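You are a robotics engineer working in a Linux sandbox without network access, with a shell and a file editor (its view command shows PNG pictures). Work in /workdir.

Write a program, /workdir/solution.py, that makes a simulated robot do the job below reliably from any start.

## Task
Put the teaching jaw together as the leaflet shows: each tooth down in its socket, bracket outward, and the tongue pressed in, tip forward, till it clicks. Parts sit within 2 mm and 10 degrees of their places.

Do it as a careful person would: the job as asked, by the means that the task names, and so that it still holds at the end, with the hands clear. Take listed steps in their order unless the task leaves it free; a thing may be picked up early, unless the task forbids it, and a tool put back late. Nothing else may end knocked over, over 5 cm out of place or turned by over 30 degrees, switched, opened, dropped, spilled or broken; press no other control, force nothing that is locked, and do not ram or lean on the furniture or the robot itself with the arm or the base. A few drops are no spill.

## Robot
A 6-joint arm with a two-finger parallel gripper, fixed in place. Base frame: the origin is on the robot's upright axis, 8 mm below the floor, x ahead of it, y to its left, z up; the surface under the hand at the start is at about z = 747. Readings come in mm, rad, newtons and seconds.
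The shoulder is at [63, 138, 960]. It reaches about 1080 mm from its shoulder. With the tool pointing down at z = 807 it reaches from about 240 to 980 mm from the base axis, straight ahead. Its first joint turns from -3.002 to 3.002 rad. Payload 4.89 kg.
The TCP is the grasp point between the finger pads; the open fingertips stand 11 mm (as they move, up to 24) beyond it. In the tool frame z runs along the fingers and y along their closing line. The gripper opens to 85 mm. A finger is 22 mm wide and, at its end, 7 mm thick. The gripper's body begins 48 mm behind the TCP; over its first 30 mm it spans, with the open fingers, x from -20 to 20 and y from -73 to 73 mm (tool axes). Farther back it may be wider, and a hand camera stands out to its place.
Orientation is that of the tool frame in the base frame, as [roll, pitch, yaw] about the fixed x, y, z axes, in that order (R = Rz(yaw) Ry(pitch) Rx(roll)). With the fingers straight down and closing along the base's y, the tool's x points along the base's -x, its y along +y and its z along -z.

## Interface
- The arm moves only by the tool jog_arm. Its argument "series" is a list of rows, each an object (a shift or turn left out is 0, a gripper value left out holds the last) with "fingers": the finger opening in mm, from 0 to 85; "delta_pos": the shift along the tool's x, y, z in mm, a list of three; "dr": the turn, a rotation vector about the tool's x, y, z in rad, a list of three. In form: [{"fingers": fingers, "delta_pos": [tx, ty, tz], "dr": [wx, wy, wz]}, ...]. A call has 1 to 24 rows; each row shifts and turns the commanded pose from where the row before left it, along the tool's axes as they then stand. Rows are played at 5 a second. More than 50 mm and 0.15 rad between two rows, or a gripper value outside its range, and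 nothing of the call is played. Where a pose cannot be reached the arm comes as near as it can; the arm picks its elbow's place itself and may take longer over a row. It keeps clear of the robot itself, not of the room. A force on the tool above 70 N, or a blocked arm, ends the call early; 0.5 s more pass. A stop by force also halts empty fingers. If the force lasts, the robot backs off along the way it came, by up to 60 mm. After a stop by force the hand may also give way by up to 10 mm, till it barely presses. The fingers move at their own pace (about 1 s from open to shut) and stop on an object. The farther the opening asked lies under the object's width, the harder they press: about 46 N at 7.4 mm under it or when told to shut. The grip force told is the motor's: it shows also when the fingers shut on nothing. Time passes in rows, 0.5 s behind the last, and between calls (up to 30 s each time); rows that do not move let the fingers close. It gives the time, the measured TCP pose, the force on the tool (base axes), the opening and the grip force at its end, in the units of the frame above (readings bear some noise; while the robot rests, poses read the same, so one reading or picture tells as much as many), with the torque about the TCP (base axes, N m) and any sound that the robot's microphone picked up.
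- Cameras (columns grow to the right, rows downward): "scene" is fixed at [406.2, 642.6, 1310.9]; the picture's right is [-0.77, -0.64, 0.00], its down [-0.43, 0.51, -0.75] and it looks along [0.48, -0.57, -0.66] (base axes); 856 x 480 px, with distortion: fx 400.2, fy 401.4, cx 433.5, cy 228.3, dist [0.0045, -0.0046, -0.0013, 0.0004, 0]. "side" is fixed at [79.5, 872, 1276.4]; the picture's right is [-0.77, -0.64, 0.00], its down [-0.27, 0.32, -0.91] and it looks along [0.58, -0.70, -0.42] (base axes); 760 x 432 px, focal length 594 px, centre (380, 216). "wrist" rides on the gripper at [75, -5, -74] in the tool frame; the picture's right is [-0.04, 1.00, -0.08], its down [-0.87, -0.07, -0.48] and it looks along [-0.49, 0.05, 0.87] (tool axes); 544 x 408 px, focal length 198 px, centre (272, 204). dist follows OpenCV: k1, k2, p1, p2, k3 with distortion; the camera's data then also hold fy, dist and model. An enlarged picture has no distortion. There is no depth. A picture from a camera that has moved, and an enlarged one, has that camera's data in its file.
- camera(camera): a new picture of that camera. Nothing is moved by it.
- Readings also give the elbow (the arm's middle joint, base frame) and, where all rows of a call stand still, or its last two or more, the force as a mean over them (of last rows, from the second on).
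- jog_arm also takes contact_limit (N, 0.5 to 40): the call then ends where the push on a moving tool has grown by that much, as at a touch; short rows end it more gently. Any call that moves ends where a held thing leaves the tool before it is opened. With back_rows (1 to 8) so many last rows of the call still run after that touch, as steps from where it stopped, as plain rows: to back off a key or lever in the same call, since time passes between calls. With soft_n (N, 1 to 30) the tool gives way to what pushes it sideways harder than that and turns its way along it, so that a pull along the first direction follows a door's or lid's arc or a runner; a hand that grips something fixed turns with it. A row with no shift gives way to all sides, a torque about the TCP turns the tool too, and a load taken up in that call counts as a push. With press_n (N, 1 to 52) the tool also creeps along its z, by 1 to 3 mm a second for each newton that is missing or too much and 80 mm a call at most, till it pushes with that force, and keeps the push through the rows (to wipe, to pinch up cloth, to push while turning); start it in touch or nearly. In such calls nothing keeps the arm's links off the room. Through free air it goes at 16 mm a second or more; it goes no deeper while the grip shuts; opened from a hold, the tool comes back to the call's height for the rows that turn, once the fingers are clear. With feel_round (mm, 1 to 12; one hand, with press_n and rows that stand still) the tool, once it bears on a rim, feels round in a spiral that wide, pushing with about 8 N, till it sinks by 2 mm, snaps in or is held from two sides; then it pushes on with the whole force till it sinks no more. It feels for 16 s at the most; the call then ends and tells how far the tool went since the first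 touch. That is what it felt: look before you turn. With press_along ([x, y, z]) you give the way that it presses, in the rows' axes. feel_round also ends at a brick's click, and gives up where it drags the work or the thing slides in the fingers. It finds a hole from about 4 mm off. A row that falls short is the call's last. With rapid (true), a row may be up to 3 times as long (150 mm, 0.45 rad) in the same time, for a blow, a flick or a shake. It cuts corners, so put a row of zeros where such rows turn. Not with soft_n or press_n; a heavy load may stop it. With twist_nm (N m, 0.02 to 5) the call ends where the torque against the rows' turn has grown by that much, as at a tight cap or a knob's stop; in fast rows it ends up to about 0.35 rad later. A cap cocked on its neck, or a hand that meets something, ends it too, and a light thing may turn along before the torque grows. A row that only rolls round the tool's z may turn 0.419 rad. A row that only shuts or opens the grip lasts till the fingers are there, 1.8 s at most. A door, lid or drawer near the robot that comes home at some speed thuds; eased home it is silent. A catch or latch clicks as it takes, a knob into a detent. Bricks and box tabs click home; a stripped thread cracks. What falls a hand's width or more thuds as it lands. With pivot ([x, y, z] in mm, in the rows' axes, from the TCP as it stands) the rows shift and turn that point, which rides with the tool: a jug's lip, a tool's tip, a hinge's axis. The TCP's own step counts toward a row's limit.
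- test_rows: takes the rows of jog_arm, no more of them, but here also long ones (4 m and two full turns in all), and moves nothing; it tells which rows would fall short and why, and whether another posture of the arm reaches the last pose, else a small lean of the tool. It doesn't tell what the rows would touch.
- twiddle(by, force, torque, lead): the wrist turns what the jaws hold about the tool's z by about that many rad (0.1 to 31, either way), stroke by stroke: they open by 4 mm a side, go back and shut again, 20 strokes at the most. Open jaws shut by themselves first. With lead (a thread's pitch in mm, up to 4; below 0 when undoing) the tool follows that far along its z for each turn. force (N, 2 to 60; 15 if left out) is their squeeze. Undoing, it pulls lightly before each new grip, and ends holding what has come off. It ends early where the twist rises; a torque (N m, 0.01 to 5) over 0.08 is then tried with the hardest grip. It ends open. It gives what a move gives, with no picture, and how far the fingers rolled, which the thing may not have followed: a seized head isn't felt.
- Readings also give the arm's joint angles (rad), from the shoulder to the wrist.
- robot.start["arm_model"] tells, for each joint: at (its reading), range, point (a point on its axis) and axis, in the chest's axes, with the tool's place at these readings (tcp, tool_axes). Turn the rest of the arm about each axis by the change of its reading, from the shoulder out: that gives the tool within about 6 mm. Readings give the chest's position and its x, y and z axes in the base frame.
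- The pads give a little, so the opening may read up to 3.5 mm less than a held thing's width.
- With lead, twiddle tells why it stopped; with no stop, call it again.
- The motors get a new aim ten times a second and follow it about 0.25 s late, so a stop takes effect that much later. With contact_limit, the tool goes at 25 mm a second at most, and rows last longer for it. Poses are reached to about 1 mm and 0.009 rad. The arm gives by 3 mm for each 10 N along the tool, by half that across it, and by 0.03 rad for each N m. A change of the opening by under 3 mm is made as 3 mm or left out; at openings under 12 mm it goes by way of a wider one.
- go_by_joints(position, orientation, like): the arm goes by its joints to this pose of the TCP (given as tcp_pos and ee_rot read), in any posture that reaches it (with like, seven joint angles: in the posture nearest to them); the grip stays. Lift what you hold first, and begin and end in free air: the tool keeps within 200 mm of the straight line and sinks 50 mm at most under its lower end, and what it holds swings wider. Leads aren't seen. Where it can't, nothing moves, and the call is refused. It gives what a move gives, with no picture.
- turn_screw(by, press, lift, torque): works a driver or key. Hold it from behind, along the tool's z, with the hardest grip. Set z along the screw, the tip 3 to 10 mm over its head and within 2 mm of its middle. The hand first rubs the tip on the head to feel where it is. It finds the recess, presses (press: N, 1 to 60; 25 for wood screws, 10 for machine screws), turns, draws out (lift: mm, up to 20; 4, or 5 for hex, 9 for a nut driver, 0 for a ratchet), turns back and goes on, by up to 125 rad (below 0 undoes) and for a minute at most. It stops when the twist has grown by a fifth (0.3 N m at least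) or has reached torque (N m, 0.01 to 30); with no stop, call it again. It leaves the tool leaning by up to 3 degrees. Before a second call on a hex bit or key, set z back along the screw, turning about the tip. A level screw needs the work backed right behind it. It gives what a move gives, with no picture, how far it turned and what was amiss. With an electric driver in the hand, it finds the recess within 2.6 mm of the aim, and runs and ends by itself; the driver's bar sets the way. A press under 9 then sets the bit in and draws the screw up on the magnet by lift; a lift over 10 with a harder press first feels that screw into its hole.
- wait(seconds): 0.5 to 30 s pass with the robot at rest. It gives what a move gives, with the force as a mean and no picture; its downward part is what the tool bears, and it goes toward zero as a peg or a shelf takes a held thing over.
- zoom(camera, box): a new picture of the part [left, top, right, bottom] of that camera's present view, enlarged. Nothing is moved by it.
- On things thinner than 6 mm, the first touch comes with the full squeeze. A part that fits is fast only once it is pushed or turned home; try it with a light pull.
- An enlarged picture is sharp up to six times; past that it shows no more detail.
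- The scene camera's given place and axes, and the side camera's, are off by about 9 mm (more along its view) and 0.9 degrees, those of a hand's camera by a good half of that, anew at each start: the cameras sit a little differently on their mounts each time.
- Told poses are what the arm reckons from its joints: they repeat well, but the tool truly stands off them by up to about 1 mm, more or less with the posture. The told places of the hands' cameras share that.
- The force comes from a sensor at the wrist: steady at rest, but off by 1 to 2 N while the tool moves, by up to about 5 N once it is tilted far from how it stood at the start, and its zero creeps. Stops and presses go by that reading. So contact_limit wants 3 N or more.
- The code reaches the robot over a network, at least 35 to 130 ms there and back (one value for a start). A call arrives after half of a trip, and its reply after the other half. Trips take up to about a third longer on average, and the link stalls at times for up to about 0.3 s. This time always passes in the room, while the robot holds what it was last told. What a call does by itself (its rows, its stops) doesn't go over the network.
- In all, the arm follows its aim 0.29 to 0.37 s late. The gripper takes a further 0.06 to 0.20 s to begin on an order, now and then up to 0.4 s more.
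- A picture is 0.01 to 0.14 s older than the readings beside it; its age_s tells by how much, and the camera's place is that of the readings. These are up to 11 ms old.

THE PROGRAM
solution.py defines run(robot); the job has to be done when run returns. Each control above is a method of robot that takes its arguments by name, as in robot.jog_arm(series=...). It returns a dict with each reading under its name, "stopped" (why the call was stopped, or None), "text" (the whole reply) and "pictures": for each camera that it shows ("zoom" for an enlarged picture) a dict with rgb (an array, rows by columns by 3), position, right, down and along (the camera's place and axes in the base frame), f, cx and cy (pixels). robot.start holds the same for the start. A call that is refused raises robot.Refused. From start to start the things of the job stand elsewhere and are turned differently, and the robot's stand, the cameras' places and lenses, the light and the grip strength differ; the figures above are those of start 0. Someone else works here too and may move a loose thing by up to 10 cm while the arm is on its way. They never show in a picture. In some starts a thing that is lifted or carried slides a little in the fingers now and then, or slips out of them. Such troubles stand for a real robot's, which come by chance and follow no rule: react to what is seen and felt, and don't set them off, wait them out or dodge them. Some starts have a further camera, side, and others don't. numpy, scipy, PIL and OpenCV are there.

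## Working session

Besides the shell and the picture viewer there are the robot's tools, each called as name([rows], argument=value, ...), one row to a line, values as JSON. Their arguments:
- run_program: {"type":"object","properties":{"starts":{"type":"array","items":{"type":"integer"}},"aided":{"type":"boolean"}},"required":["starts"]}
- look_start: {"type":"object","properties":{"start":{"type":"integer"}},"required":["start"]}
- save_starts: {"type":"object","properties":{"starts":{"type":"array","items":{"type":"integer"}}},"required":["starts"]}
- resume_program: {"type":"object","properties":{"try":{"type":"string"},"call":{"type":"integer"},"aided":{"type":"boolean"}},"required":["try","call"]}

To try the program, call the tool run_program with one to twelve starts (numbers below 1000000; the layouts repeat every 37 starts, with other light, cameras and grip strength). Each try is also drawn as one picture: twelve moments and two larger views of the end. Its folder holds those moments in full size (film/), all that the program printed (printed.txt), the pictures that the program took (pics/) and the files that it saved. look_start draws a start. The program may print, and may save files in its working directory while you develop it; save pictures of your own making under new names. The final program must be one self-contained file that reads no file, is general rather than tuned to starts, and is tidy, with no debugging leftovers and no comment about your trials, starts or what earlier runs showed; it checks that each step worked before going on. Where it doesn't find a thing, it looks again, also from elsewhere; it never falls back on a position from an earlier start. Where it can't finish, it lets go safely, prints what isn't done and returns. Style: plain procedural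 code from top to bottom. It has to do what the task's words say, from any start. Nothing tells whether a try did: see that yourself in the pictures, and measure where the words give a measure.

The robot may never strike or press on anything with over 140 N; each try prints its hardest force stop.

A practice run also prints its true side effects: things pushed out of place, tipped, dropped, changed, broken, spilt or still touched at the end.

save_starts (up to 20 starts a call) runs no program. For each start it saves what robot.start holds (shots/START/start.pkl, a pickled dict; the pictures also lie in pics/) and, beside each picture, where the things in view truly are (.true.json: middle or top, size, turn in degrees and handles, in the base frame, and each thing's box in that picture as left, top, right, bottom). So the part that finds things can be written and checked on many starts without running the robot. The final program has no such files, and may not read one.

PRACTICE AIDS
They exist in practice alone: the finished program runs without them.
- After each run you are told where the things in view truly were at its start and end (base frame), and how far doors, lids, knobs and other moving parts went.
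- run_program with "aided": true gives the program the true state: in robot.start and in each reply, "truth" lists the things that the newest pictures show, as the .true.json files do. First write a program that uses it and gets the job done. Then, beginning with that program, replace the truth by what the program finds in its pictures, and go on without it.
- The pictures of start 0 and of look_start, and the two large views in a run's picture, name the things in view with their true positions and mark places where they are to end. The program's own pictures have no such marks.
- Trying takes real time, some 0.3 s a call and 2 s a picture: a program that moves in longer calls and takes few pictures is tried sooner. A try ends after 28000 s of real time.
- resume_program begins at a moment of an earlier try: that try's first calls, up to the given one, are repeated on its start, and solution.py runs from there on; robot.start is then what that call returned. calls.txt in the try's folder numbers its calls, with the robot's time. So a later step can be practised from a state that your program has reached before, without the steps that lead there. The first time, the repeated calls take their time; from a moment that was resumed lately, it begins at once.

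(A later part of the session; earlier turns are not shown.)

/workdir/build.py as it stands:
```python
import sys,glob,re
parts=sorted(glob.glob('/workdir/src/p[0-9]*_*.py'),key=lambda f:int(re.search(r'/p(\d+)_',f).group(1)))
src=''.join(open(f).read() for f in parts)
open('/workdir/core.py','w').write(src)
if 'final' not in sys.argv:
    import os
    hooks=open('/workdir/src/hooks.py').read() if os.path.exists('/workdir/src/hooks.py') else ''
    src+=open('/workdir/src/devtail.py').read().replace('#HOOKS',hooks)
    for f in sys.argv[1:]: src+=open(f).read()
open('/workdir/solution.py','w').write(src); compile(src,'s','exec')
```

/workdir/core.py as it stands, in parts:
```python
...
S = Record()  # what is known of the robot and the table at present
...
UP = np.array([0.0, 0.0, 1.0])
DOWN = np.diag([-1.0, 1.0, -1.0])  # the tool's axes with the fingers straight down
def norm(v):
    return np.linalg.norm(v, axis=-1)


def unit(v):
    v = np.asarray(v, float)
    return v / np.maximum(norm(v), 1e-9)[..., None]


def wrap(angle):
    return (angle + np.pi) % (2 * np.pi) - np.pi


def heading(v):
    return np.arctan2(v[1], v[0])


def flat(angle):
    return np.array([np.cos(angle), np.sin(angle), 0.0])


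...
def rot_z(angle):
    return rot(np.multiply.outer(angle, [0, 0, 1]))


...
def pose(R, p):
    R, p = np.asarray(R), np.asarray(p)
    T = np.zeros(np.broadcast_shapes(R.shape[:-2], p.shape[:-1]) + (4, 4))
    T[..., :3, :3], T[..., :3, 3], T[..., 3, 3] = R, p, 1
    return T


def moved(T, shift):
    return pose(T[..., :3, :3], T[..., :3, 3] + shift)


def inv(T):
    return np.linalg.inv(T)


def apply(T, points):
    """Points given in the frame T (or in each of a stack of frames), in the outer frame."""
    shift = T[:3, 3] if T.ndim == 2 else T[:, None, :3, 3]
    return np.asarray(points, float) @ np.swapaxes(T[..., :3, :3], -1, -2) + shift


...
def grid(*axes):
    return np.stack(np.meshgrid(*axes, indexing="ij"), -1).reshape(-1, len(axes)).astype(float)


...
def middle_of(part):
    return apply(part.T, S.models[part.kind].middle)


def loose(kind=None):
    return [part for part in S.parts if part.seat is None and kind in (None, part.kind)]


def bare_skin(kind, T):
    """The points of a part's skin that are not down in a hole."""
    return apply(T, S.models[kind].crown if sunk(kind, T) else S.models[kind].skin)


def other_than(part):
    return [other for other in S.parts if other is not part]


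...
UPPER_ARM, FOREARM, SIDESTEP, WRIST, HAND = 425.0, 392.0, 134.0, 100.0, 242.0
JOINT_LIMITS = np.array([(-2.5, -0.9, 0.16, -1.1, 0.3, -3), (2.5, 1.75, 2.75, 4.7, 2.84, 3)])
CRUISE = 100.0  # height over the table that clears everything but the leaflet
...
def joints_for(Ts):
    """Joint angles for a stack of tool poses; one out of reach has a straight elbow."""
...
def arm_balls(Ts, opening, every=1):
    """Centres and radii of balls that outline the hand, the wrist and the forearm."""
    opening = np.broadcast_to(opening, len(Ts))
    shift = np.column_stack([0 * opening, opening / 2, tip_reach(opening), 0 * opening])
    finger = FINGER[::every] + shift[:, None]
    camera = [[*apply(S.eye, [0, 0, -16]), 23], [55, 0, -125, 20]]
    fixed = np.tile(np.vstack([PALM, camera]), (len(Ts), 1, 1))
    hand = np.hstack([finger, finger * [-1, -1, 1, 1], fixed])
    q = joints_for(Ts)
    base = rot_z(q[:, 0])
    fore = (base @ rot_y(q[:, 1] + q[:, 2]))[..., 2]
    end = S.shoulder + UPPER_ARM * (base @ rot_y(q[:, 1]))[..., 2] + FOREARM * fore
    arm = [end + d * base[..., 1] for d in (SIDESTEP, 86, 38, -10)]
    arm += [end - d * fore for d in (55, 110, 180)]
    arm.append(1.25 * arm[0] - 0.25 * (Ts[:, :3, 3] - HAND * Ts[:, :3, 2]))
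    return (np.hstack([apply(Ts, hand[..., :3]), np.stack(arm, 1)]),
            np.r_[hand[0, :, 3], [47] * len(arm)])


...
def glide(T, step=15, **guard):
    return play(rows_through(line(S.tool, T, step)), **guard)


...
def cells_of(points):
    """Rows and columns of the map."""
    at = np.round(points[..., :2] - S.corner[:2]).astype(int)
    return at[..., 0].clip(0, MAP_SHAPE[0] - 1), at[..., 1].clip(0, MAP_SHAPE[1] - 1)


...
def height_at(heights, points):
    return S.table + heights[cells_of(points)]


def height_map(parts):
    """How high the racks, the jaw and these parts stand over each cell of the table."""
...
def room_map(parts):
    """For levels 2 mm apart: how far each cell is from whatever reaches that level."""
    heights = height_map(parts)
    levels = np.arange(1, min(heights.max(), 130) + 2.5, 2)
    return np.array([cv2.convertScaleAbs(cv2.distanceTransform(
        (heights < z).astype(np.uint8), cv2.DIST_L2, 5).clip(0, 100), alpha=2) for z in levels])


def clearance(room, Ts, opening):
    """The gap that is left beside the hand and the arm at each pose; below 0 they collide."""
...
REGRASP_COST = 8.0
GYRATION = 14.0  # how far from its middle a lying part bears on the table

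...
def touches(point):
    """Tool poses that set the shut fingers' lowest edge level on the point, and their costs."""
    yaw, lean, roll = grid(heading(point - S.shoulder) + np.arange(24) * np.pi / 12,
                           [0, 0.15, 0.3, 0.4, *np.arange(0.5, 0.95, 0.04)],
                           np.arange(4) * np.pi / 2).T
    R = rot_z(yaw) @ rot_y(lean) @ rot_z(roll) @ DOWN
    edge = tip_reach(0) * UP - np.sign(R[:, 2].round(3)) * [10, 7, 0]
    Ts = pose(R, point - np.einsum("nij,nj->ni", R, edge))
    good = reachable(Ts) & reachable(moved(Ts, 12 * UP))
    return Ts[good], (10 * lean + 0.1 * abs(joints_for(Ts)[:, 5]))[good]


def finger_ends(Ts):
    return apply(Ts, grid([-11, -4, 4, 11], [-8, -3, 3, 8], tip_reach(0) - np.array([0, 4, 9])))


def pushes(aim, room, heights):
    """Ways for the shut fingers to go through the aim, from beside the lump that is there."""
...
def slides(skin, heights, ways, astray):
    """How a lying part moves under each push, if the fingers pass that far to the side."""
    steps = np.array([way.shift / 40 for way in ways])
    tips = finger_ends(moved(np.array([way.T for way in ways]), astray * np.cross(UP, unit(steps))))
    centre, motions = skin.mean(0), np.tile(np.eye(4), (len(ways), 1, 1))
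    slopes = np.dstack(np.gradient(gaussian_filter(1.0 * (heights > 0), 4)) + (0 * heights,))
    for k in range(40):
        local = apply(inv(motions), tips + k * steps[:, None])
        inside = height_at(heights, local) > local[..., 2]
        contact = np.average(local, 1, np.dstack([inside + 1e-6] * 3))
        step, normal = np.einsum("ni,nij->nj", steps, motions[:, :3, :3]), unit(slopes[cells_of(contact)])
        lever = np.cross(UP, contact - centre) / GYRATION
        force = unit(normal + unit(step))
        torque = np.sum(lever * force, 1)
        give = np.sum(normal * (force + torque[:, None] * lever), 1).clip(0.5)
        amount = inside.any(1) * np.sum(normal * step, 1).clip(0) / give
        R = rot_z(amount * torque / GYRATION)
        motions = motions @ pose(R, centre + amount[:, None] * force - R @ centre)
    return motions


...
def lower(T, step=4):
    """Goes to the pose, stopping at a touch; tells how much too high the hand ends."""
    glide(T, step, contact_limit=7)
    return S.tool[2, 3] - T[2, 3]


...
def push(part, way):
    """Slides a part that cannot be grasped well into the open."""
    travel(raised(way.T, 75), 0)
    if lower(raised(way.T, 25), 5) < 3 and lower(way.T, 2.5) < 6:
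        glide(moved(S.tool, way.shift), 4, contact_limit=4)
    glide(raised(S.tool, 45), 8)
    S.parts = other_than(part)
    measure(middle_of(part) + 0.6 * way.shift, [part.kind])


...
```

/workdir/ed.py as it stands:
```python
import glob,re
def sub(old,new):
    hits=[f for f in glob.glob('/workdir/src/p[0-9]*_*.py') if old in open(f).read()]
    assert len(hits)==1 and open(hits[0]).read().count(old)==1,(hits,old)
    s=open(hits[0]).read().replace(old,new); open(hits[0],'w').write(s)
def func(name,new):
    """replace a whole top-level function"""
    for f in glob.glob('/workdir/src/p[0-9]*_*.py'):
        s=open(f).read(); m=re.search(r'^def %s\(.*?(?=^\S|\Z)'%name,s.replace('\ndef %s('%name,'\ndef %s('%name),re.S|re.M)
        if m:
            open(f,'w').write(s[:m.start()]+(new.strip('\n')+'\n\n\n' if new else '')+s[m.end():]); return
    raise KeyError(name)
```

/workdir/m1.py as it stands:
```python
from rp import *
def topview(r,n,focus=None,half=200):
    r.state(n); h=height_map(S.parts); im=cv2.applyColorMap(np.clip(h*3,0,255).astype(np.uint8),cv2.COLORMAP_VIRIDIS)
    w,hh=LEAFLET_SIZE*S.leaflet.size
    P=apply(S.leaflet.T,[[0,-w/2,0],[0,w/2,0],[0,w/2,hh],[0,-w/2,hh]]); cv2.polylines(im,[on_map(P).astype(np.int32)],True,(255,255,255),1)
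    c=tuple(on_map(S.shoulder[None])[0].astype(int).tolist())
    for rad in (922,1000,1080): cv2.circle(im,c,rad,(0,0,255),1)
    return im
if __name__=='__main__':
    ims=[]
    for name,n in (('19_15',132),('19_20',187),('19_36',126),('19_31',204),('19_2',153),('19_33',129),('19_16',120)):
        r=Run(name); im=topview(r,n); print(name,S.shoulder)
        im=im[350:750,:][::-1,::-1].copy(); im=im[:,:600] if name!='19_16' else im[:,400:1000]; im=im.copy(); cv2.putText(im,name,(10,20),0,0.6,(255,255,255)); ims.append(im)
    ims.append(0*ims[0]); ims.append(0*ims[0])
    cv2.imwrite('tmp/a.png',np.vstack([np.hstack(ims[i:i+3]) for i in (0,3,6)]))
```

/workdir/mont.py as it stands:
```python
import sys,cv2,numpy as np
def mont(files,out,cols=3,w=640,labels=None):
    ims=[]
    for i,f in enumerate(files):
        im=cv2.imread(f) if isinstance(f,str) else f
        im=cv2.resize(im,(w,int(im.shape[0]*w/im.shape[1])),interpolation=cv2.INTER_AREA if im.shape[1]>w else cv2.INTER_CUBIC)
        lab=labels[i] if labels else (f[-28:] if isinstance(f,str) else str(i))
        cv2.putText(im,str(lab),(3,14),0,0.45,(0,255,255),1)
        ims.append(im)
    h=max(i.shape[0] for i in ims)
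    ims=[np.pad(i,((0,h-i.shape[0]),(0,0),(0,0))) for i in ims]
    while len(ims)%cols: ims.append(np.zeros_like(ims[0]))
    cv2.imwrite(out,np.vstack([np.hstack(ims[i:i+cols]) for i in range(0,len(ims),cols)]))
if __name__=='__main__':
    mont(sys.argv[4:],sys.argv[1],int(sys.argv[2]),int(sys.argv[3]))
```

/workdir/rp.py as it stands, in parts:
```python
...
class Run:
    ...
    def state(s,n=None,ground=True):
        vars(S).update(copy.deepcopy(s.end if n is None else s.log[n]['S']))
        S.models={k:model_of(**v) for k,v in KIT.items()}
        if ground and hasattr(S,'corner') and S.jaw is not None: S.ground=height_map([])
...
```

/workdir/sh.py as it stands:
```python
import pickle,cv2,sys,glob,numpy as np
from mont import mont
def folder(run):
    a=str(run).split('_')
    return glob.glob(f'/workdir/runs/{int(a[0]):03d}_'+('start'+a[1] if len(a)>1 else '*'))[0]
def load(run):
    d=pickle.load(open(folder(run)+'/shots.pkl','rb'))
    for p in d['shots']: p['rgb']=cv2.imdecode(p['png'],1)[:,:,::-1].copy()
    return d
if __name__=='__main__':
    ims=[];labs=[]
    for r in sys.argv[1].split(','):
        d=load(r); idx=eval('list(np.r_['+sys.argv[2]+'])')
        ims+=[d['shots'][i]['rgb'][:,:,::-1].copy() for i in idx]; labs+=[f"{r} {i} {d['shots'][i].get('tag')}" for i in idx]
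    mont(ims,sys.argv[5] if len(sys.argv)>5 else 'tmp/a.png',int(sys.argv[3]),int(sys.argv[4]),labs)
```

```bash
cd /workdir && python3 build.py && python3 m1.py && grep XP runs/022_start15/dlog.txt | cut -c1-150
```

```text
19_15 [ 60.24  -0.11 958.9 ]
19_20 [ 60.31  -0.21 960.07]
19_36 [ 59.91  -0.01 960.2 ]
19_31 [ 59.96   0.01 960.27]
19_2 [ 60.12  -0.12 960.36]
19_33 [ 59.69   0.47 960.07]
19_16 [ 59.35   0.33 960.01]
XP h 7 rel 102 len 40 short 0.1 True pred [-34.2  -1.5] -12 real [-22.9  -5.6] 6 up [-1.   0.   0.1]
XP h 7 rel 52 len 40 short 0.5 True pred [-7.1  8. ] -75 real [-10.6  10.6] -6 up [-1.   0.   0.1]
XP h 7 rel 87 len 26 short -0.4 False pred [-24.2   3. ] -7 real [-27.   -2.4] 23 up [-1.   0.   0.1]
XP h 3 rel 154 len 40 short -0.2 False pred [-12.4 -29.6] 35 real [ -2.  -34.5] 14 up [-1.  -0.3  0.1]
XP h 7 rel -24 len 18 short 0.1 False pred [ 2.6 11. ] 0 real [ 0.1 10.5] 0 up [-1.  -0.3  0.1]
XP h 3 rel 21 len 40 short -0.3 False pred [-14.7   9.9] -48 real [-22.7  -5.8] 9 up [-1.   0.1  0.1]
XP h 7 rel -18 len 18 short 0.3 False pred [-2.7  4.6] 22 real [-5.8 13.4] -2 up [-1.   0.   0.1]
XP h 3 rel -16 len 40 short -0.4 False pred [-0.9 21.1] 5 real [-3.3 23.5] -3 up [-1.   0.   0.1]
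XP h 7 rel -28 len 26 short 0.2 False pred [ 4.9 12.9] -12 real [ 4.9 14.4] -9 up [-1.   0.   0.1]
XP h 7 rel 71 len 25 short 0.3 False pred [-12.3 -11.1] 38 real [-19.1  -7.8] -5 up [-1.   0.1  0.1]
XP h 10 rel -88 len 18 short 0.2 False pred [14.5  9. ] 0 real [15.9  6.8] -13 up [-1.   0.   0.1]
XP h 7 rel -137 len 26 short 0.0 False pred [ 3.1 -1.2] 17 real [18.6 -2.6] -7 up [-1.   0.   0.1]
XP h 3 rel 51 len 18 short 0.4 False pred [-7.3  5.1] -25 real [-9.3  3.2] -10 up [-1.   0.   0.1]
XP h 7 rel -13 len 26 short -0.1 False pred [8.9 8.5] 2 real [12.8 12.7] -7 up [-1.   0.   0.1]
XP h 3 rel 172 len 26 short -0.1 False pred [-11.  -13.7] 21 real [-11.3 -19.6] -16 up [-1.   0.1  0.1]
XP h 7 rel -98 len 40 short -0.0 False pred [ 11.5 -13.2] -45 real [  8.3 -13.5] -46 up [-1.   0.   0.1]
XP h 10 rel -5 len 26 short 1.1 True pred [ 3.1 -0.2] -1 real [7.9 1.1] -1 up [-1.   0.   0.1]
XP h 10 rel -140 len 18 short 0.2 False pred [ -7.3 -10.4] -33 real [-10.7  -9. ] -26 up [-1.   0.   0.1]
XP h 3 rel -129 len 18 short -0.2 True pred [ -9.9 -13.6] -25 real [ -6.7 -11.3] 0 up [-1.   0.   0.1]
XP h 7 rel 97 len 40 short -0.1 True pred [-9.9 29.2] 67 real [0.4 5.9] 0 up [-1.   0.   0.1]
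XP h 10 rel 8 len 40 short 0.8 True pred [4.7 3.1] 2 real [22.6  0.2] 0 up [-1.   0.   0.1]
XP h 10 rel 171 len 25 short 0.0 False pred [-13.2  10.3] 20 real [-4.8  7.9] 4 up [-1.  -0.3  0.1]
XP h 10 rel -133 len 26 short 0.0 False pred [-14.5 -18.3] -40 real [ -6.1 -17.3] -5 up [-1.   0.   0.1]
XP h 3 rel 53 len 40 short 0.3 True pred [9.8 3.4] -75 real [9.5 8.8] 2 up [-1.   0.   0.1]
XP h 7 rel 126 len 26 short -0.2 False pred [-9.2 21. ] 41 real [-3.6 17.1] 8 up [-1.  -0.3  0.1]
XP h 10 rel 43 len 17 short -0.0 False pred [ 2.5 12.8] 23 real [2.6 8.9] 1 up [-1.  -0.3  0.1]
XP h 10 rel 13 len 18 short 0.3 False pred [7.7 5.2] -7 real [11.5  3.9] 1 up [-1.  -0.3  0.1]
XP h 7 rel 146 len 26 short 0.7 False pred [-6.1 10.8] 7 real [-1.3  1.8] 0 up [-1.   0.   0.1]
XP h 7 rel 56 len 18 short -0.0 True pred [ 5.5 16.4] 4 real [ 6.7 11.5] 2 up [-1.   0.   0.1]
XP h 3 rel 158 len 18 short -0.4 False pred [-10.    7.6] 21 real [-7.1  9.5] 13 up [-1.  -0.3  0.1]
XP h 10 rel -81 len 18 short 0.9 False pred [ 4.3 -6.1] 32 real [ 1.1 -2.7] -2 up [-1.   0.   0.1]
XP h 7 rel -79 len 26 short -0.1 False pred [ 10.9 -22.3] 3 real [  9.6 -21.8] -9 up [-1.   0.   0.1]
XP h 10 rel -40 len 40 short -0.6 False pred [  9.8 -17.9] -16 real [ 28.3 -24.6] -9 up [-1.   0.   0.1]
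XP h 7 rel -179 len 18 short -0.2 False pred [-15.4   0.7] -5 real [-19.5  -0.2] -5 up [-1.   0.   0.1]
XP h 10 rel -26 len 18 short -0.2 False pred [ 3.5 -8.5] -7 real [ 10.9 -11.1] -4 up [-1.   0.   0.1]
XP h 7 rel 115 len 26 short 0.9 False pred [-3.4 24.4] 27 real [-0.9 18.4] 8 up [-1.  -0.3  0.1]
XP h 3 rel -178 len 26 short 4.2 False pred [-24.    1.3] -14 real [-24.   -0.2] -17 up [-1.   0.   0.1]
XP h 7 rel 20 len 18 short 0.4 False pred [ 7.1 -0.3] -23 real [14.3 -0.8] -1 up [-1.   0.   0.1]
XP h 10 rel 140 len 18 short 0.2 False pred [-2.5 13.6] 21 real [0.1 6.4] -2 up [-1.   0.   0.1]
XP h 3 rel 172 len 18 short 0.1 False pred [-11.1   9.3] 12 real [-13.5  12.1] 9 up [-1.   0.   0.1]
```

View /workdir/tmp/a.png

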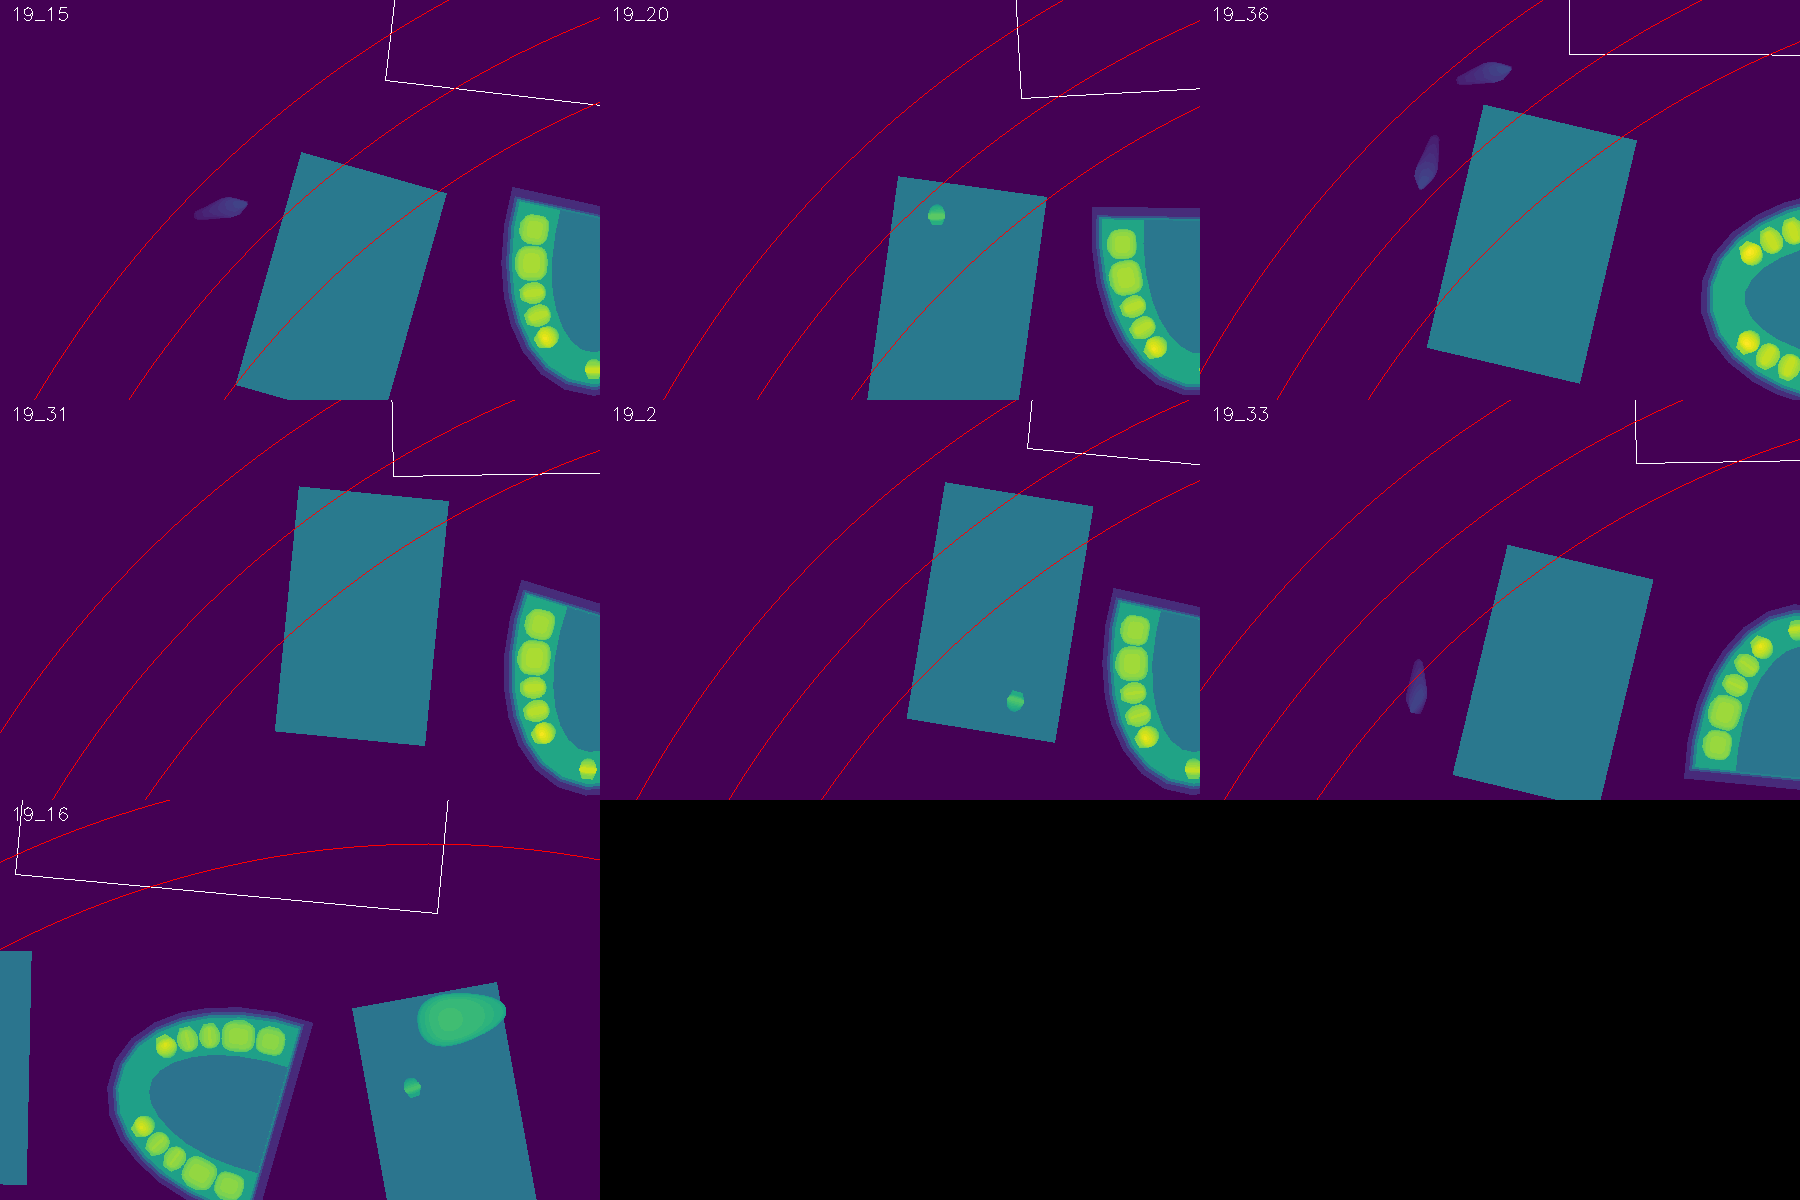

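```bash
cd /workdir && cat > m8.py <<'E'
from rp import *
r=Run('22_15'); r.state(5)
X=pickle.load(open(r.dir+'/xp.pkl','rb'))
def sl(skin, heights, ways, G, mix, cen, astray=0):
    steps = np.array([way.shift / 40 for way in ways])
    tips = finger_ends(moved(np.array([way.T for way in ways]), astray * np.cross(UP, unit(steps))))
    centre, motions = cen, np.tile(np.eye(4), (len(ways), 1, 1))
    slopes = np.dstack(np.gradient(gaussian_filter(1.0 * (heights > 0), 4)) + (0 * heights,))
    for k in range(40):
        local = apply(inv(motions), tips + k * steps[:, None])
        inside = height_at(heights, local) > local[..., 2]
        contact = np.average(local, 1, np.dstack([inside + 1e-6] * 3))
        step, normal = np.einsum("ni,nij->nj", steps, motions[:, :3, :3]), unit(slopes[cells_of(contact)])
        lever = np.cross(UP, contact - centre) / G[:,None]
        force = unit(mix[:,None]*normal + unit(step))
        torque = np.sum(lever * force, 1)
        give = np.sum(normal * (force + torque[:, None] * lever), 1).clip(0.3)
        amount = inside.any(1) * np.sum(normal * step, 1).clip(0) / give
        R = rot_z(amount * torque / G)
        motions = motions @ pose(R, centre + amount[:, None] * force - R @ centre)
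    return motions
P=grid([14,18,22,28,35,50,1000],[0,0.15,0.3,0.5,1]); E=[]
for T,way,end,new in X:
    part=Record(kind='incisor',T=T,seat=None); skin=bare_skin('incisor',T); h=height_map([part]); h=np.where(h>S.ground,h,0)
    w=Record(T=way.T,shift=(end[:3,3]-way.T[:3,3])*[1,1,0]); M=sl(skin,h,[w]*len(P),P[:,0],P[:,1],skin.mean(0))
    real=apply(new,S.models['incisor'].skin).mean(0); dr=wrap(heading(new[:,2])-heading(T[:,2]))
    E.append(np.c_[norm((apply(M,skin.mean(0)[None])[:,0]-real)[:,:2]),np.degrees(abs(wrap(heading(M[:,:,0].T)-dr)))])
    d=unit(w.shift); tip=finger_ends(way.T[None])[0]; tip=tip[tip[:,2]<tip[:,2].min()+2].mean(0)
    mv=real-skin.mean(0)
    print('h %.0f off %5.1f rel %4d len %3.0f  along %5.1f side %5.1f turn %4d'%(tip[2]-S.table,np.cross(tip-skin.mean(0),d)[2],np.degrees(wrap(heading(d)-heading(T[:,2]))),norm(w.shift),mv@d,np.cross(d,mv)[2],np.degrees(dr)), 'toolrel %d'%np.degrees(wrap(heading(d)-heading(way.T[:,2]))))
E=np.array(E)
for p,e,m in zip(P,E.mean(0),np.median(E,0)): print(p,e,m)
E
python3 m8.py
```

```text
h 6 off  -7.5 rel  101 len  22  along  22.6 side   0.6 turn    6 toolrel -174
h 6 off -14.9 rel   51 len  24  along  15.2 side  -3.0 turn   -5 toolrel 112
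h 6 off  -7.8 rel   85 len  25  along  23.4 side   2.5 turn   22 toolrel 168
h 2 off   0.3 rel  154 len  39  along  33.2 side   0.4 turn   13 toolrel -101
h 6 off  -4.0 rel  -22 len  18  along  10.1 side  -2.8 turn    0 toolrel 97
h 2 off  -6.7 rel   20 len  41  along  15.9 side  15.4 turn    8 toolrel 112
h 6 off   5.1 rel  -18 len  18  along  14.5 side  -1.1 turn   -1 toolrel 96
h 2 off  -5.4 rel  -14 len  39  along  21.7 side  -8.6 turn   -3 toolrel 93
h 6 off  -7.5 rel  -27 len  25  along  11.9 side  -7.0 turn   -9 toolrel 89
h 6 off  19.4 rel   72 len  27  along  21.3 side   2.6 turn   -5 toolrel 178
h 9 off   7.9 rel  -87 len  18  along  15.1 side  -2.0 turn  -12 toolrel 1
h 6 off  13.1 rel -136 len  26  along  16.5 side   6.7 turn   -6 toolrel -74
h 2 off  -6.1 rel   48 len  18  along  10.8 side   3.6 turn  -10 toolrel 104
h 6 off  -1.9 rel  -14 len  26  along  15.6 side  -7.6 turn   -6 toolrel 58
h 2 off  -0.2 rel  173 len  25  along  22.0 side  -8.2 turn  -15 toolrel -120
h 6 off -20.1 rel  -97 len  40  along   7.1 side  -5.7 turn  -45 toolrel -77
h 9 off   0.8 rel  -15 len   4  along   7.9 side   0.6 turn    0 toolrel -8
h 9 off -12.7 rel -141 len  19  along  10.3 side  -7.0 turn  -26 toolrel -164
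h 2 off   0.5 rel -130 len  10  along  12.6 side   3.8 turn    0 toolrel 179
h 6 off  13.7 rel   95 len  10  along   5.9 side  -0.1 turn    0 toolrel 77
h 9 off   0.0 rel    9 len  20  along  22.6 side  -0.7 turn    0 toolrel -10
h 9 off  -3.7 rel  171 len  26  along   6.6 side  -5.7 turn    4 toolrel 122
h 9 off   0.2 rel -133 len  26  along  15.6 side   7.9 turn   -5 toolrel -178
h 2 off -15.9 rel   57 len   8  along  12.7 side  -1.6 turn    1 toolrel 7
h 6 off   5.0 rel  125 len  26  along  15.6 side  -4.5 turn    8 toolrel 93
h 9 off  14.1 rel   44 len  18  along   8.1 side   4.2 turn    0 toolrel 4
h 9 off   0.1 rel   12 len  18  along  12.1 side   0.7 turn    1 toolrel 0
h 6 off -11.3 rel  146 len  26  along   1.9 side  -0.8 turn    0 toolrel 105
h 6 off   6.0 rel   54 len  16  along  13.0 side   0.2 turn    1 toolrel 14
h 2 off   0.6 rel  160 len  17  along   8.1 side  -5.7 turn   13 toolrel 122
h 9 off   8.8 rel  -81 len  19  along   2.5 side  -0.1 turn   -2 toolrel -93
h 6 off   0.6 rel  -77 len  26  along  22.3 side  -1.7 turn   -9 toolrel -91
h 9 off  -3.9 rel  -38 len  40  along  36.0 side  -5.2 turn   -9 toolrel -73
h 6 off  -0.4 rel -178 len  18  along  19.5 side  -0.3 turn   -4 toolrel 170
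h 9 off  -4.4 rel  -29 len  18  along  15.0 side  -1.9 turn   -3 toolrel -75
h 6 off  -0.4 rel  113 len  26  along  16.9 side  -3.0 turn    7 toolrel 95
h 2 off   0.2 rel -178 len  27  along  23.6 side  -2.2 turn  -17 toolrel 168
h 6 off  -5.9 rel   20 len  18  along  14.3 side  -0.7 turn    0 toolrel -27
h 9 off   3.9 rel  139 len  18  along   5.8 side  -3.4 turn   -2 toolrel 93
h 2 off  -1.1 rel  173 len  18  along  17.3 side  -2.1 turn    9 toolrel 108
[14.  0.] [ 7.45 17.69] [ 5.65 15.6 ]
[14.    0.15] [ 6.26 17.32] [ 5.81 15.04]
[14.   0.3] [ 6.   16.87] [ 5.43 12.85]
[14.   0.5] [ 5.95 16.46] [ 4.85 12.24]
[14.  1.] [ 6.17 15.76] [ 4.53 12.28]
[18.  0.] [ 7.38 12.19] [ 5.18 10.09]
[18.    0.15] [ 6.17 12.02] [4.73 8.16]
[18.   0.3] [ 5.87 11.7 ] [4.86 8.28]
[18.   0.5] [ 5.84 11.45] [4.3  7.65]
[18.  1.] [ 6.18 11.78] [4.72 9.23]
[22.  0.] [7.56 9.26] [5.94 6.5 ]
[22.    0.15] [6.32 9.05] [4.84 6.04]
[22.   0.3] [5.96 8.91] [4.61 5.96]
[22.   0.5] [5.92 9.35] [4.55 6.9 ]
[22.  1.] [6.39 9.66] [5.42 7.56]
[28.  0.] [7.91 7.83] [6.43 6.59]
[28.    0.15] [6.62 7.78] [5.65 6.83]
[28.   0.3] [6.14 7.78] [4.74 6.81]
[28.   0.5] [6.14 7.92] [5.18 7.09]
[28.  1.] [6.55 8.26] [5.6  6.87]
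[35.  0.] [8.26 7.35] [6.4  5.54]
[35.    0.15] [6.9  7.31] [5.84 5.43]
[35.   0.3] [6.38 7.37] [4.85 5.54]
[35.   0.5] [6.27 7.45] [5.29 5.54]
[35.  1.] [6.61 7.72] [5.8  5.54]
[50.  0.] [8.64 7.25] [6.69 4.65]
[50.    0.15] [7.33 7.28] [5.87 4.72]
[50.   0.3] [6.66 7.29] [5.   4.78]
[50.   0.5] [6.44 7.3 ] [4.99 4.88]
[50.  1.] [6.69 7.42] [5.71 4.98]
[1000.    0.] [9.05 7.68] [6.9  5.49]
[1000.      0.15] [7.81 7.68] [5.87 5.49]
[1000.     0.3] [7.06 7.68] [5.1  5.49]
[1000.     0.5] [6.76 7.68] [4.92 5.49]
[1000.    1.] [6.93 7.68] [5.49 5.49]
```

```bash
cd /workdir && cat > e.py <<'E'
from ed import *
sub("GYRATION = 14.0","GYRATION = 22.0")
sub("force = unit(normal + unit(step))","force = unit(0.4 * normal + unit(step))")
sub("glide(moved(S.tool, way.shift), 4, contact_limit=4)","lower(moved(S.tool, way.shift))")
sub("[47] * len(arm)","[43] * len(arm)")
sub("(-2.5, -0.9, 0.16, -1.1, 0.3, -3), (2.5, 1.75, 2.75, 4.7, 2.84, 3)","(-2.5, -0.9, 0.11, -1.1, 0.3, -3), (2.5, 1.75, 2.75, 4.7, 2.84, 3)")
E
python3 e.py; python3 build.py; time python3 m7.py 0
```

```text
19_15 [1064] None lean 42 4s [1076] None STUCK
19_15 [1043] 5.2
19_20 [1057] 7.9
19_36 [1051] 34.0 lean 33 6s [1058] 34.2 lean 42 5s [1032] 12.7 lean 38 9s [985] 6.1
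19_36 [1018] 16.7 lean 33 9s [1016] 2.9
19_31 [990] 8.6 lean 23 9s [990] 8.6
19_2 [1036] None lean 36 8s [1023] 1.9
19_16 [875] 34.1 lean 0 9s [899] 4.2
19_31 [1012] None lean 29 7s [1018] None lean 29 7s [1020] None lean 33 7s [1021] None STUCK
19_15 [1070] None lean 45 4s [1075] None STUCK
19_36 [1068] 36.8 lean 45 4s [1078] None lean 47 3s [1081] None STUCK
19_20 [1063] None lean 42 4s [1055] 2.7
real	2m24.555s
user	2m15.560s
sys	0m9.088s
```

View /workdir/tmp/a.png

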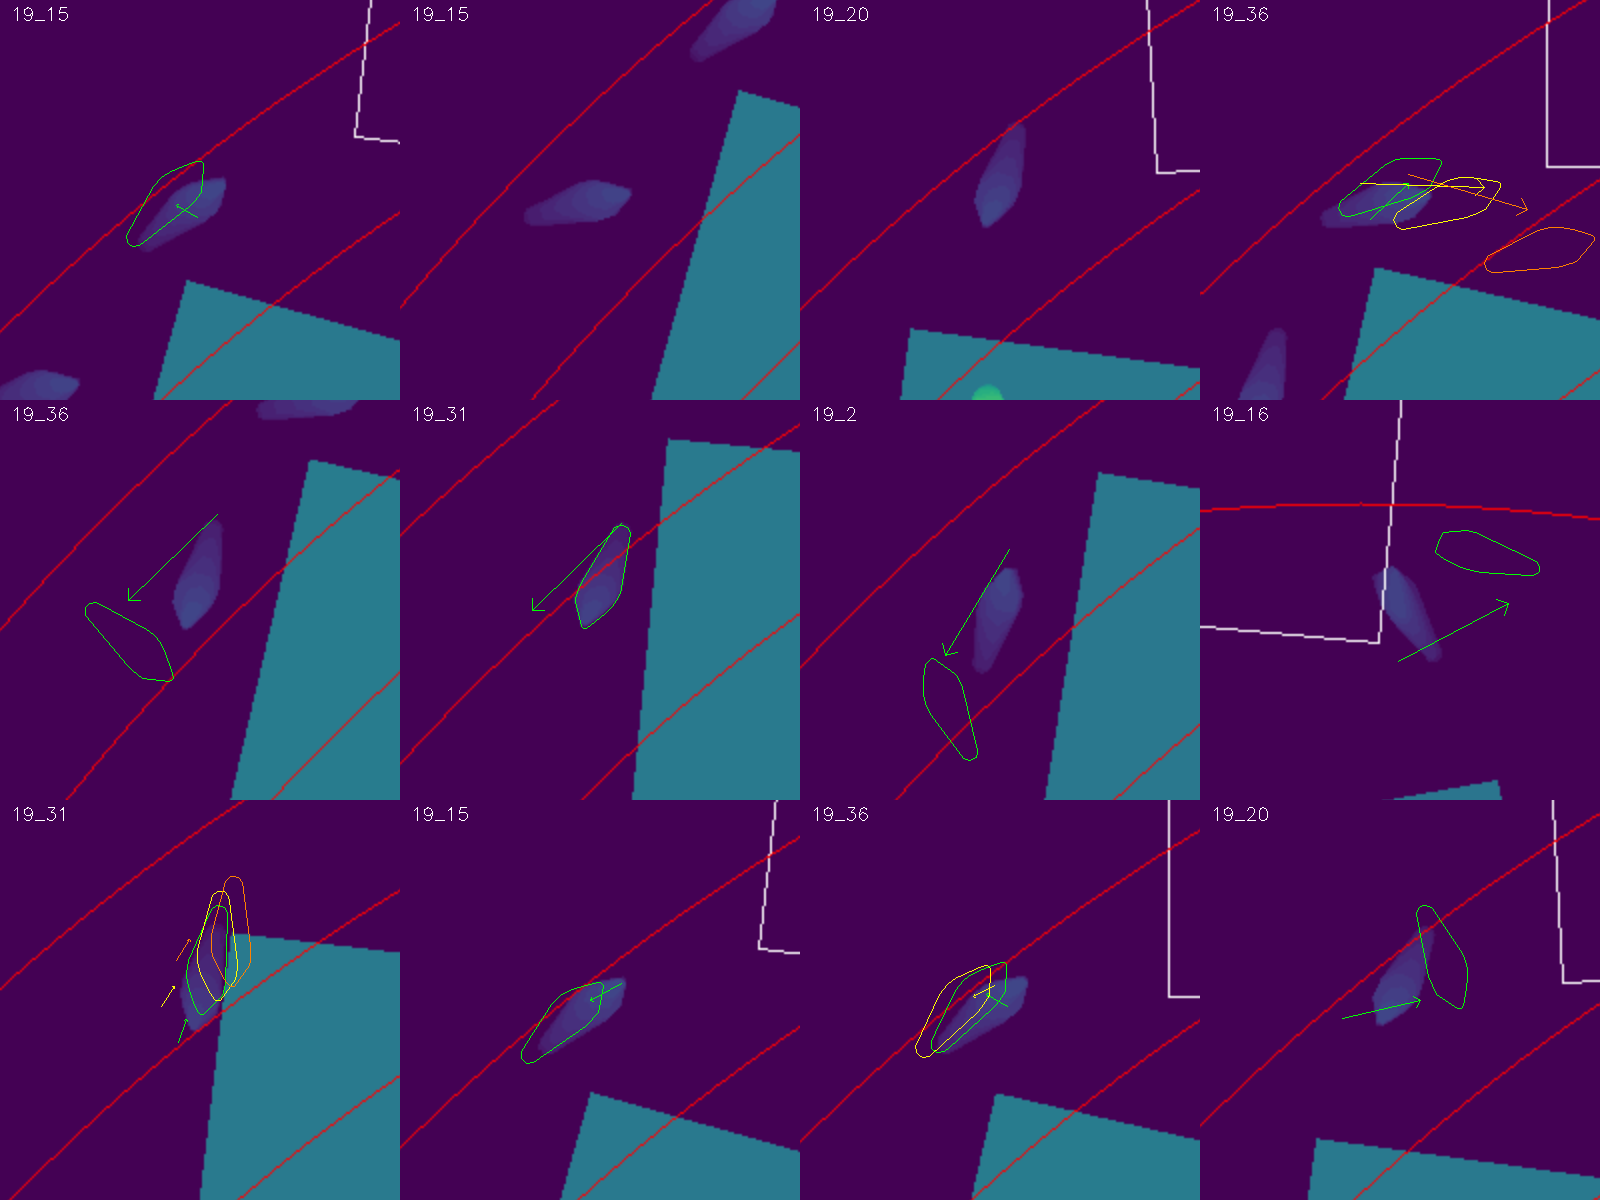

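```bash
cd /workdir && cat > m9.py <<'E'
from m1 import *
r=Run('19_15'); r.state(131)
part=min(loose(),key=lambda p:norm(middle_of(p)[:2]-(898,656)))
room, skin = room_map(other_than(part)), bare_skin(part.kind, part.T)
print('table',S.table,'skin z',skin[:,2].min()-S.table,skin[:,2].max()-S.table,'dist',norm((skin-S.shoulder)[:,:2]).min(),norm((skin-S.shoulder)[:,:2]).max(), part.T)
out=flat(heading(middle_of(part)-S.shoulder))
for h in (3,7,10,14):
  for d in range(1055,1090,3):
    p=np.r_[(S.shoulder+d*out)[:2],S.table+h]; Ts,c=touches(p); g=clearance(room,Ts,0) if len(Ts) else np.zeros(0)
    print((h,d,len(Ts),int((g>0).sum()),np.round(np.arccos(-Ts[g>0,2,2]).max(),2).item() if (g>0).any() else 0),end=' ')
  print()
heights = np.where(height_map([part]) > S.ground, height_map([part]), 0)
foot, axis = np.r_[skin.mean(0)[:2], skin[:, 2].min()], flat(heading(part.T[:, 2]))
for along, height in grid([0, 7, -8, 14, 21, -18], [3, 7, 10]):
    ws=pushes(foot + along * axis + height * UP, room, heights); print(along,height,sorted({int(np.degrees(wrap(heading(w.shift)-heading(out)))) for w in ws}))
E
python3 m9.py
```

```text
table 736.5926328510096 skin z -0.3863617920001161 17.66642242777425 dist 1053.0167025844487 1072.9838016962833 [[  0.19   0.74   0.65 889.61]
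 [ -0.03   0.67  -0.75 665.82]
 [ -0.98   0.13   0.15 742.71]
 [  0.     0.     0.     1.  ]]
(3, 1055, 95, 1, 0.7) (3, 1058, 85, 1, 0.7) (3, 1061, 75, 0, 0) (3, 1064, 61, 0, 0) (3, 1067, 50, 0, 0) (3, 1070, 44, 0, 0) (3, 1073, 34, 0, 0) (3, 1076, 23, 0, 0) (3, 1079, 13, 0, 0) (3, 1082, 5, 0, 0) (3, 1085, 0, 0, 0) (3, 1088, 0, 0, 0) 
(7, 1055, 101, 5, 0.78) (7, 1058, 88, 3, 0.78) (7, 1061, 75, 2, 0.78) (7, 1064, 65, 2, 0.78) (7, 1067, 52, 1, 0.78) (7, 1070, 46, 0, 0) (7, 1073, 36, 0, 0) (7, 1076, 24, 0, 0) (7, 1079, 15, 0, 0) (7, 1082, 6, 0, 0) (7, 1085, 2, 0, 0) (7, 1088, 0, 0, 0) 
(10, 1055, 103, 10, 0.82) (10, 1058, 88, 7, 0.82) (10, 1061, 77, 2, 0.78) (10, 1064, 65, 2, 0.78) (10, 1067, 54, 1, 0.78) (10, 1070, 46, 0, 0) (10, 1073, 39, 0, 0) (10, 1076, 26, 0, 0) (10, 1079, 15, 0, 0) (10, 1082, 6, 0, 0) (10, 1085, 2, 0, 0) (10, 1088, 0, 0, 0) 
(14, 1055, 105, 16, 0.82) (14, 1058, 88, 10, 0.82) (14, 1061, 79, 4, 0.78) (14, 1064, 68, 2, 0.78) (14, 1067, 54, 1, 0.78) (14, 1070, 46, 0, 0) (14, 1073, 39, 0, 0) (14, 1076, 29, 0, 0) (14, 1079, 19, 0, 0) (14, 1082, 10, 0, 0) (14, 1085, 3, 0, 0) (14, 1088, 0, 0, 0) 
0.0 3.0 [81]
0.0 7.0 [51, 66, 81, 95]
0.0 10.0 [21, 36, 51, 66, 81, 95]
7.0 3.0 [66, 81]
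7.0 7.0 [21, 36, 51, 66, 81, 95]
7.0 10.0 [-8, 6, 21, 36, 51, 66, 81, 95]
-8.0 3.0 [81]
-8.0 7.0 [66, 81, 95]
-8.0 10.0 [51, 66, 81, 95]
14.0 3.0 [36, 51, 66, 81]
14.0 7.0 [6, 21, 36, 51, 66, 81]
14.0 10.0 [-38, -23, -8, 6, 21, 36, 51, 66, 81, 95]
21.0 3.0 [21, 36, 51, 66, 81]
21.0 7.0 [-23, -8, 6, 21, 36, 51, 66, 81]
21.0 10.0 [-38, -23, -8, 51, 66, 81, 95, 110]
-18.0 3.0 [81]
-18.0 7.0 [81]
-18.0 10.0 [81]
```

```bash
cd /workdir && cat > e.py <<'E'
from ed import *
sub("""    yaw, lean, roll = grid(heading(point - S.shoulder) + np.arange(24) * np.pi / 12,
                           [0, 0.15, 0.3, 0.4, *np.arange(0.5, 0.95, 0.04)],
""","""    yaw, lean, roll = grid(joints_for(pose(DOWN, [point]))[0, 0] + np.arange(24) * np.pi / 12,
                           [0, 0.15, 0.3, 0.4, 0.5, 0.56, 0.62, *np.arange(0.66, 0.95, 0.02)],
""")
sub("grid([0, 7, -8, 14, 21, -18], [3, 7, 10])","grid([0, 7, -8, 14, 21, -18], [3, 7, 10, 13])")
E
python3 e.py; python3 build.py; python3 m9.py | tail -30
```

```text
table 736.5926328510096 skin z -0.3863617920001161 17.66642242777425 dist 1053.0167025844487 1072.9838016962833 [[  0.19   0.74   0.65 889.61]
 [ -0.03   0.67  -0.75 665.82]
 [ -0.98   0.13   0.15 742.71]
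 [  0.     0.     0.     1.  ]]
(3, 1055, 197, 3, 0.7) (3, 1058, 182, 2, 0.7) (3, 1061, 157, 1, 0.7) (3, 1064, 137, 0, 0) (3, 1067, 106, 0, 0) (3, 1070, 83, 0, 0) (3, 1073, 59, 0, 0) (3, 1076, 43, 0, 0) (3, 1079, 29, 0, 0) (3, 1082, 10, 0, 0) (3, 1085, 0, 0, 0) (3, 1088, 0, 0, 0) 
(7, 1055, 197, 7, 0.78) (7, 1058, 186, 8, 0.78) (7, 1061, 167, 7, 0.78) (7, 1064, 138, 4, 0.78) (7, 1067, 108, 3, 0.78) (7, 1070, 87, 2, 0.78) (7, 1073, 61, 0, 0) (7, 1076, 43, 0, 0) (7, 1079, 31, 0, 0) (7, 1082, 14, 0, 0) (7, 1085, 0, 0, 0) (7, 1088, 0, 0, 0) 
(10, 1055, 197, 11, 0.78) (10, 1058, 186, 12, 0.8) (10, 1061, 167, 8, 0.8) (10, 1064, 144, 5, 0.8) (10, 1067, 112, 4, 0.8) (10, 1070, 89, 3, 0.8) (10, 1073, 65, 1, 0.8) (10, 1076, 50, 0, 0) (10, 1079, 35, 0, 0) (10, 1082, 17, 0, 0) (10, 1085, 2, 0, 0) (10, 1088, 0, 0, 0) 
(14, 1055, 203, 20, 0.8) (14, 1058, 188, 19, 0.8) (14, 1061, 169, 14, 0.82) (14, 1064, 144, 10, 0.86) (14, 1067, 121, 5, 0.82) (14, 1070, 93, 3, 0.8) (14, 1073, 70, 2, 0.82) (14, 1076, 50, 1, 0.82) (14, 1079, 36, 0, 0) (14, 1082, 21, 0, 0) (14, 1085, 4, 0, 0) (14, 1088, 0, 0, 0) 
0.0 3.0 [81]
0.0 7.0 [36, 51, 66, 81, 95]
0.0 10.0 [-159, -144, 6, 21, 36, 51, 66, 81, 95, 170]
7.0 3.0 [66, 81, 95]
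7.0 7.0 [36, 51, 66, 81, 95]
7.0 10.0 [-159, -144, -129, -23, -8, 6, 21, 36, 51, 66, 81, 95]
-8.0 3.0 [81]
-8.0 7.0 [66, 81, 95]
-8.0 10.0 [36, 51, 66, 81, 95]
14.0 3.0 [51, 66, 81, 95]
14.0 7.0 [6, 21, 36, 51, 66, 81, 95]
14.0 10.0 [-129, -115, -38, -23, -8, 6, 21, 36, 51, 66, 81, 95]
21.0 3.0 [21, 36, 51, 66, 81, 95]
21.0 7.0 [-8, 6, 21, 36, 51, 66, 81, 95, 110]
21.0 10.0 [-115, -38, -23, -8, 6, 21, 36, 51, 66, 81, 95, 110]
-18.0 3.0 [81]
-18.0 7.0 [66, 81, 95]
-18.0 10.0 [66, 81, 95]
```

```bash
cd /workdir && time python3 m7.py 0
```

```text
19_15 [1064] None lean 41 8s [1078] None lean 47 4s [1077] None lean 45 4s [1079] None lean 48 4s [1078] None lean 48 4s [1084] None lean 48 3s
19_15 [1043] 5.2
19_20 [1057] 7.9
19_36 [1051] 34.0 lean 38 9s [1052] 33.6 lean 41 9s [1027] None lean 38 10s [1002] 5.4
19_36 [1018] 16.7 lean 36 10s [1013] 3.7
19_31 [990] 8.6 lean 23 11s [983] 3.0
19_2 [1036] None lean 32 10s [1022] 1.9
19_16 [875] 34.1 lean 0 11s [887] 5.5
19_31 [1012] None lean 36 8s [1011] None lean 32 8s [1011] None lean 32 8s [1011] None lean 32 9s [1011] None lean 32 8s [1011] None lean 32 8s
19_15 [1070] None lean 47 6s [1075] None STUCK
19_36 [1068] 36.8 lean 45 7s [1076] None lean 47 5s [1078] None lean 42 5s [1079] None lean 47 4s [1083] None lean 41 4s [1083] None lean 47 4s
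19_20 [1063] None lean 44 7s [1023] 2.0
real	3m57.316s
user	3m46.469s
sys	0m11.034s
```

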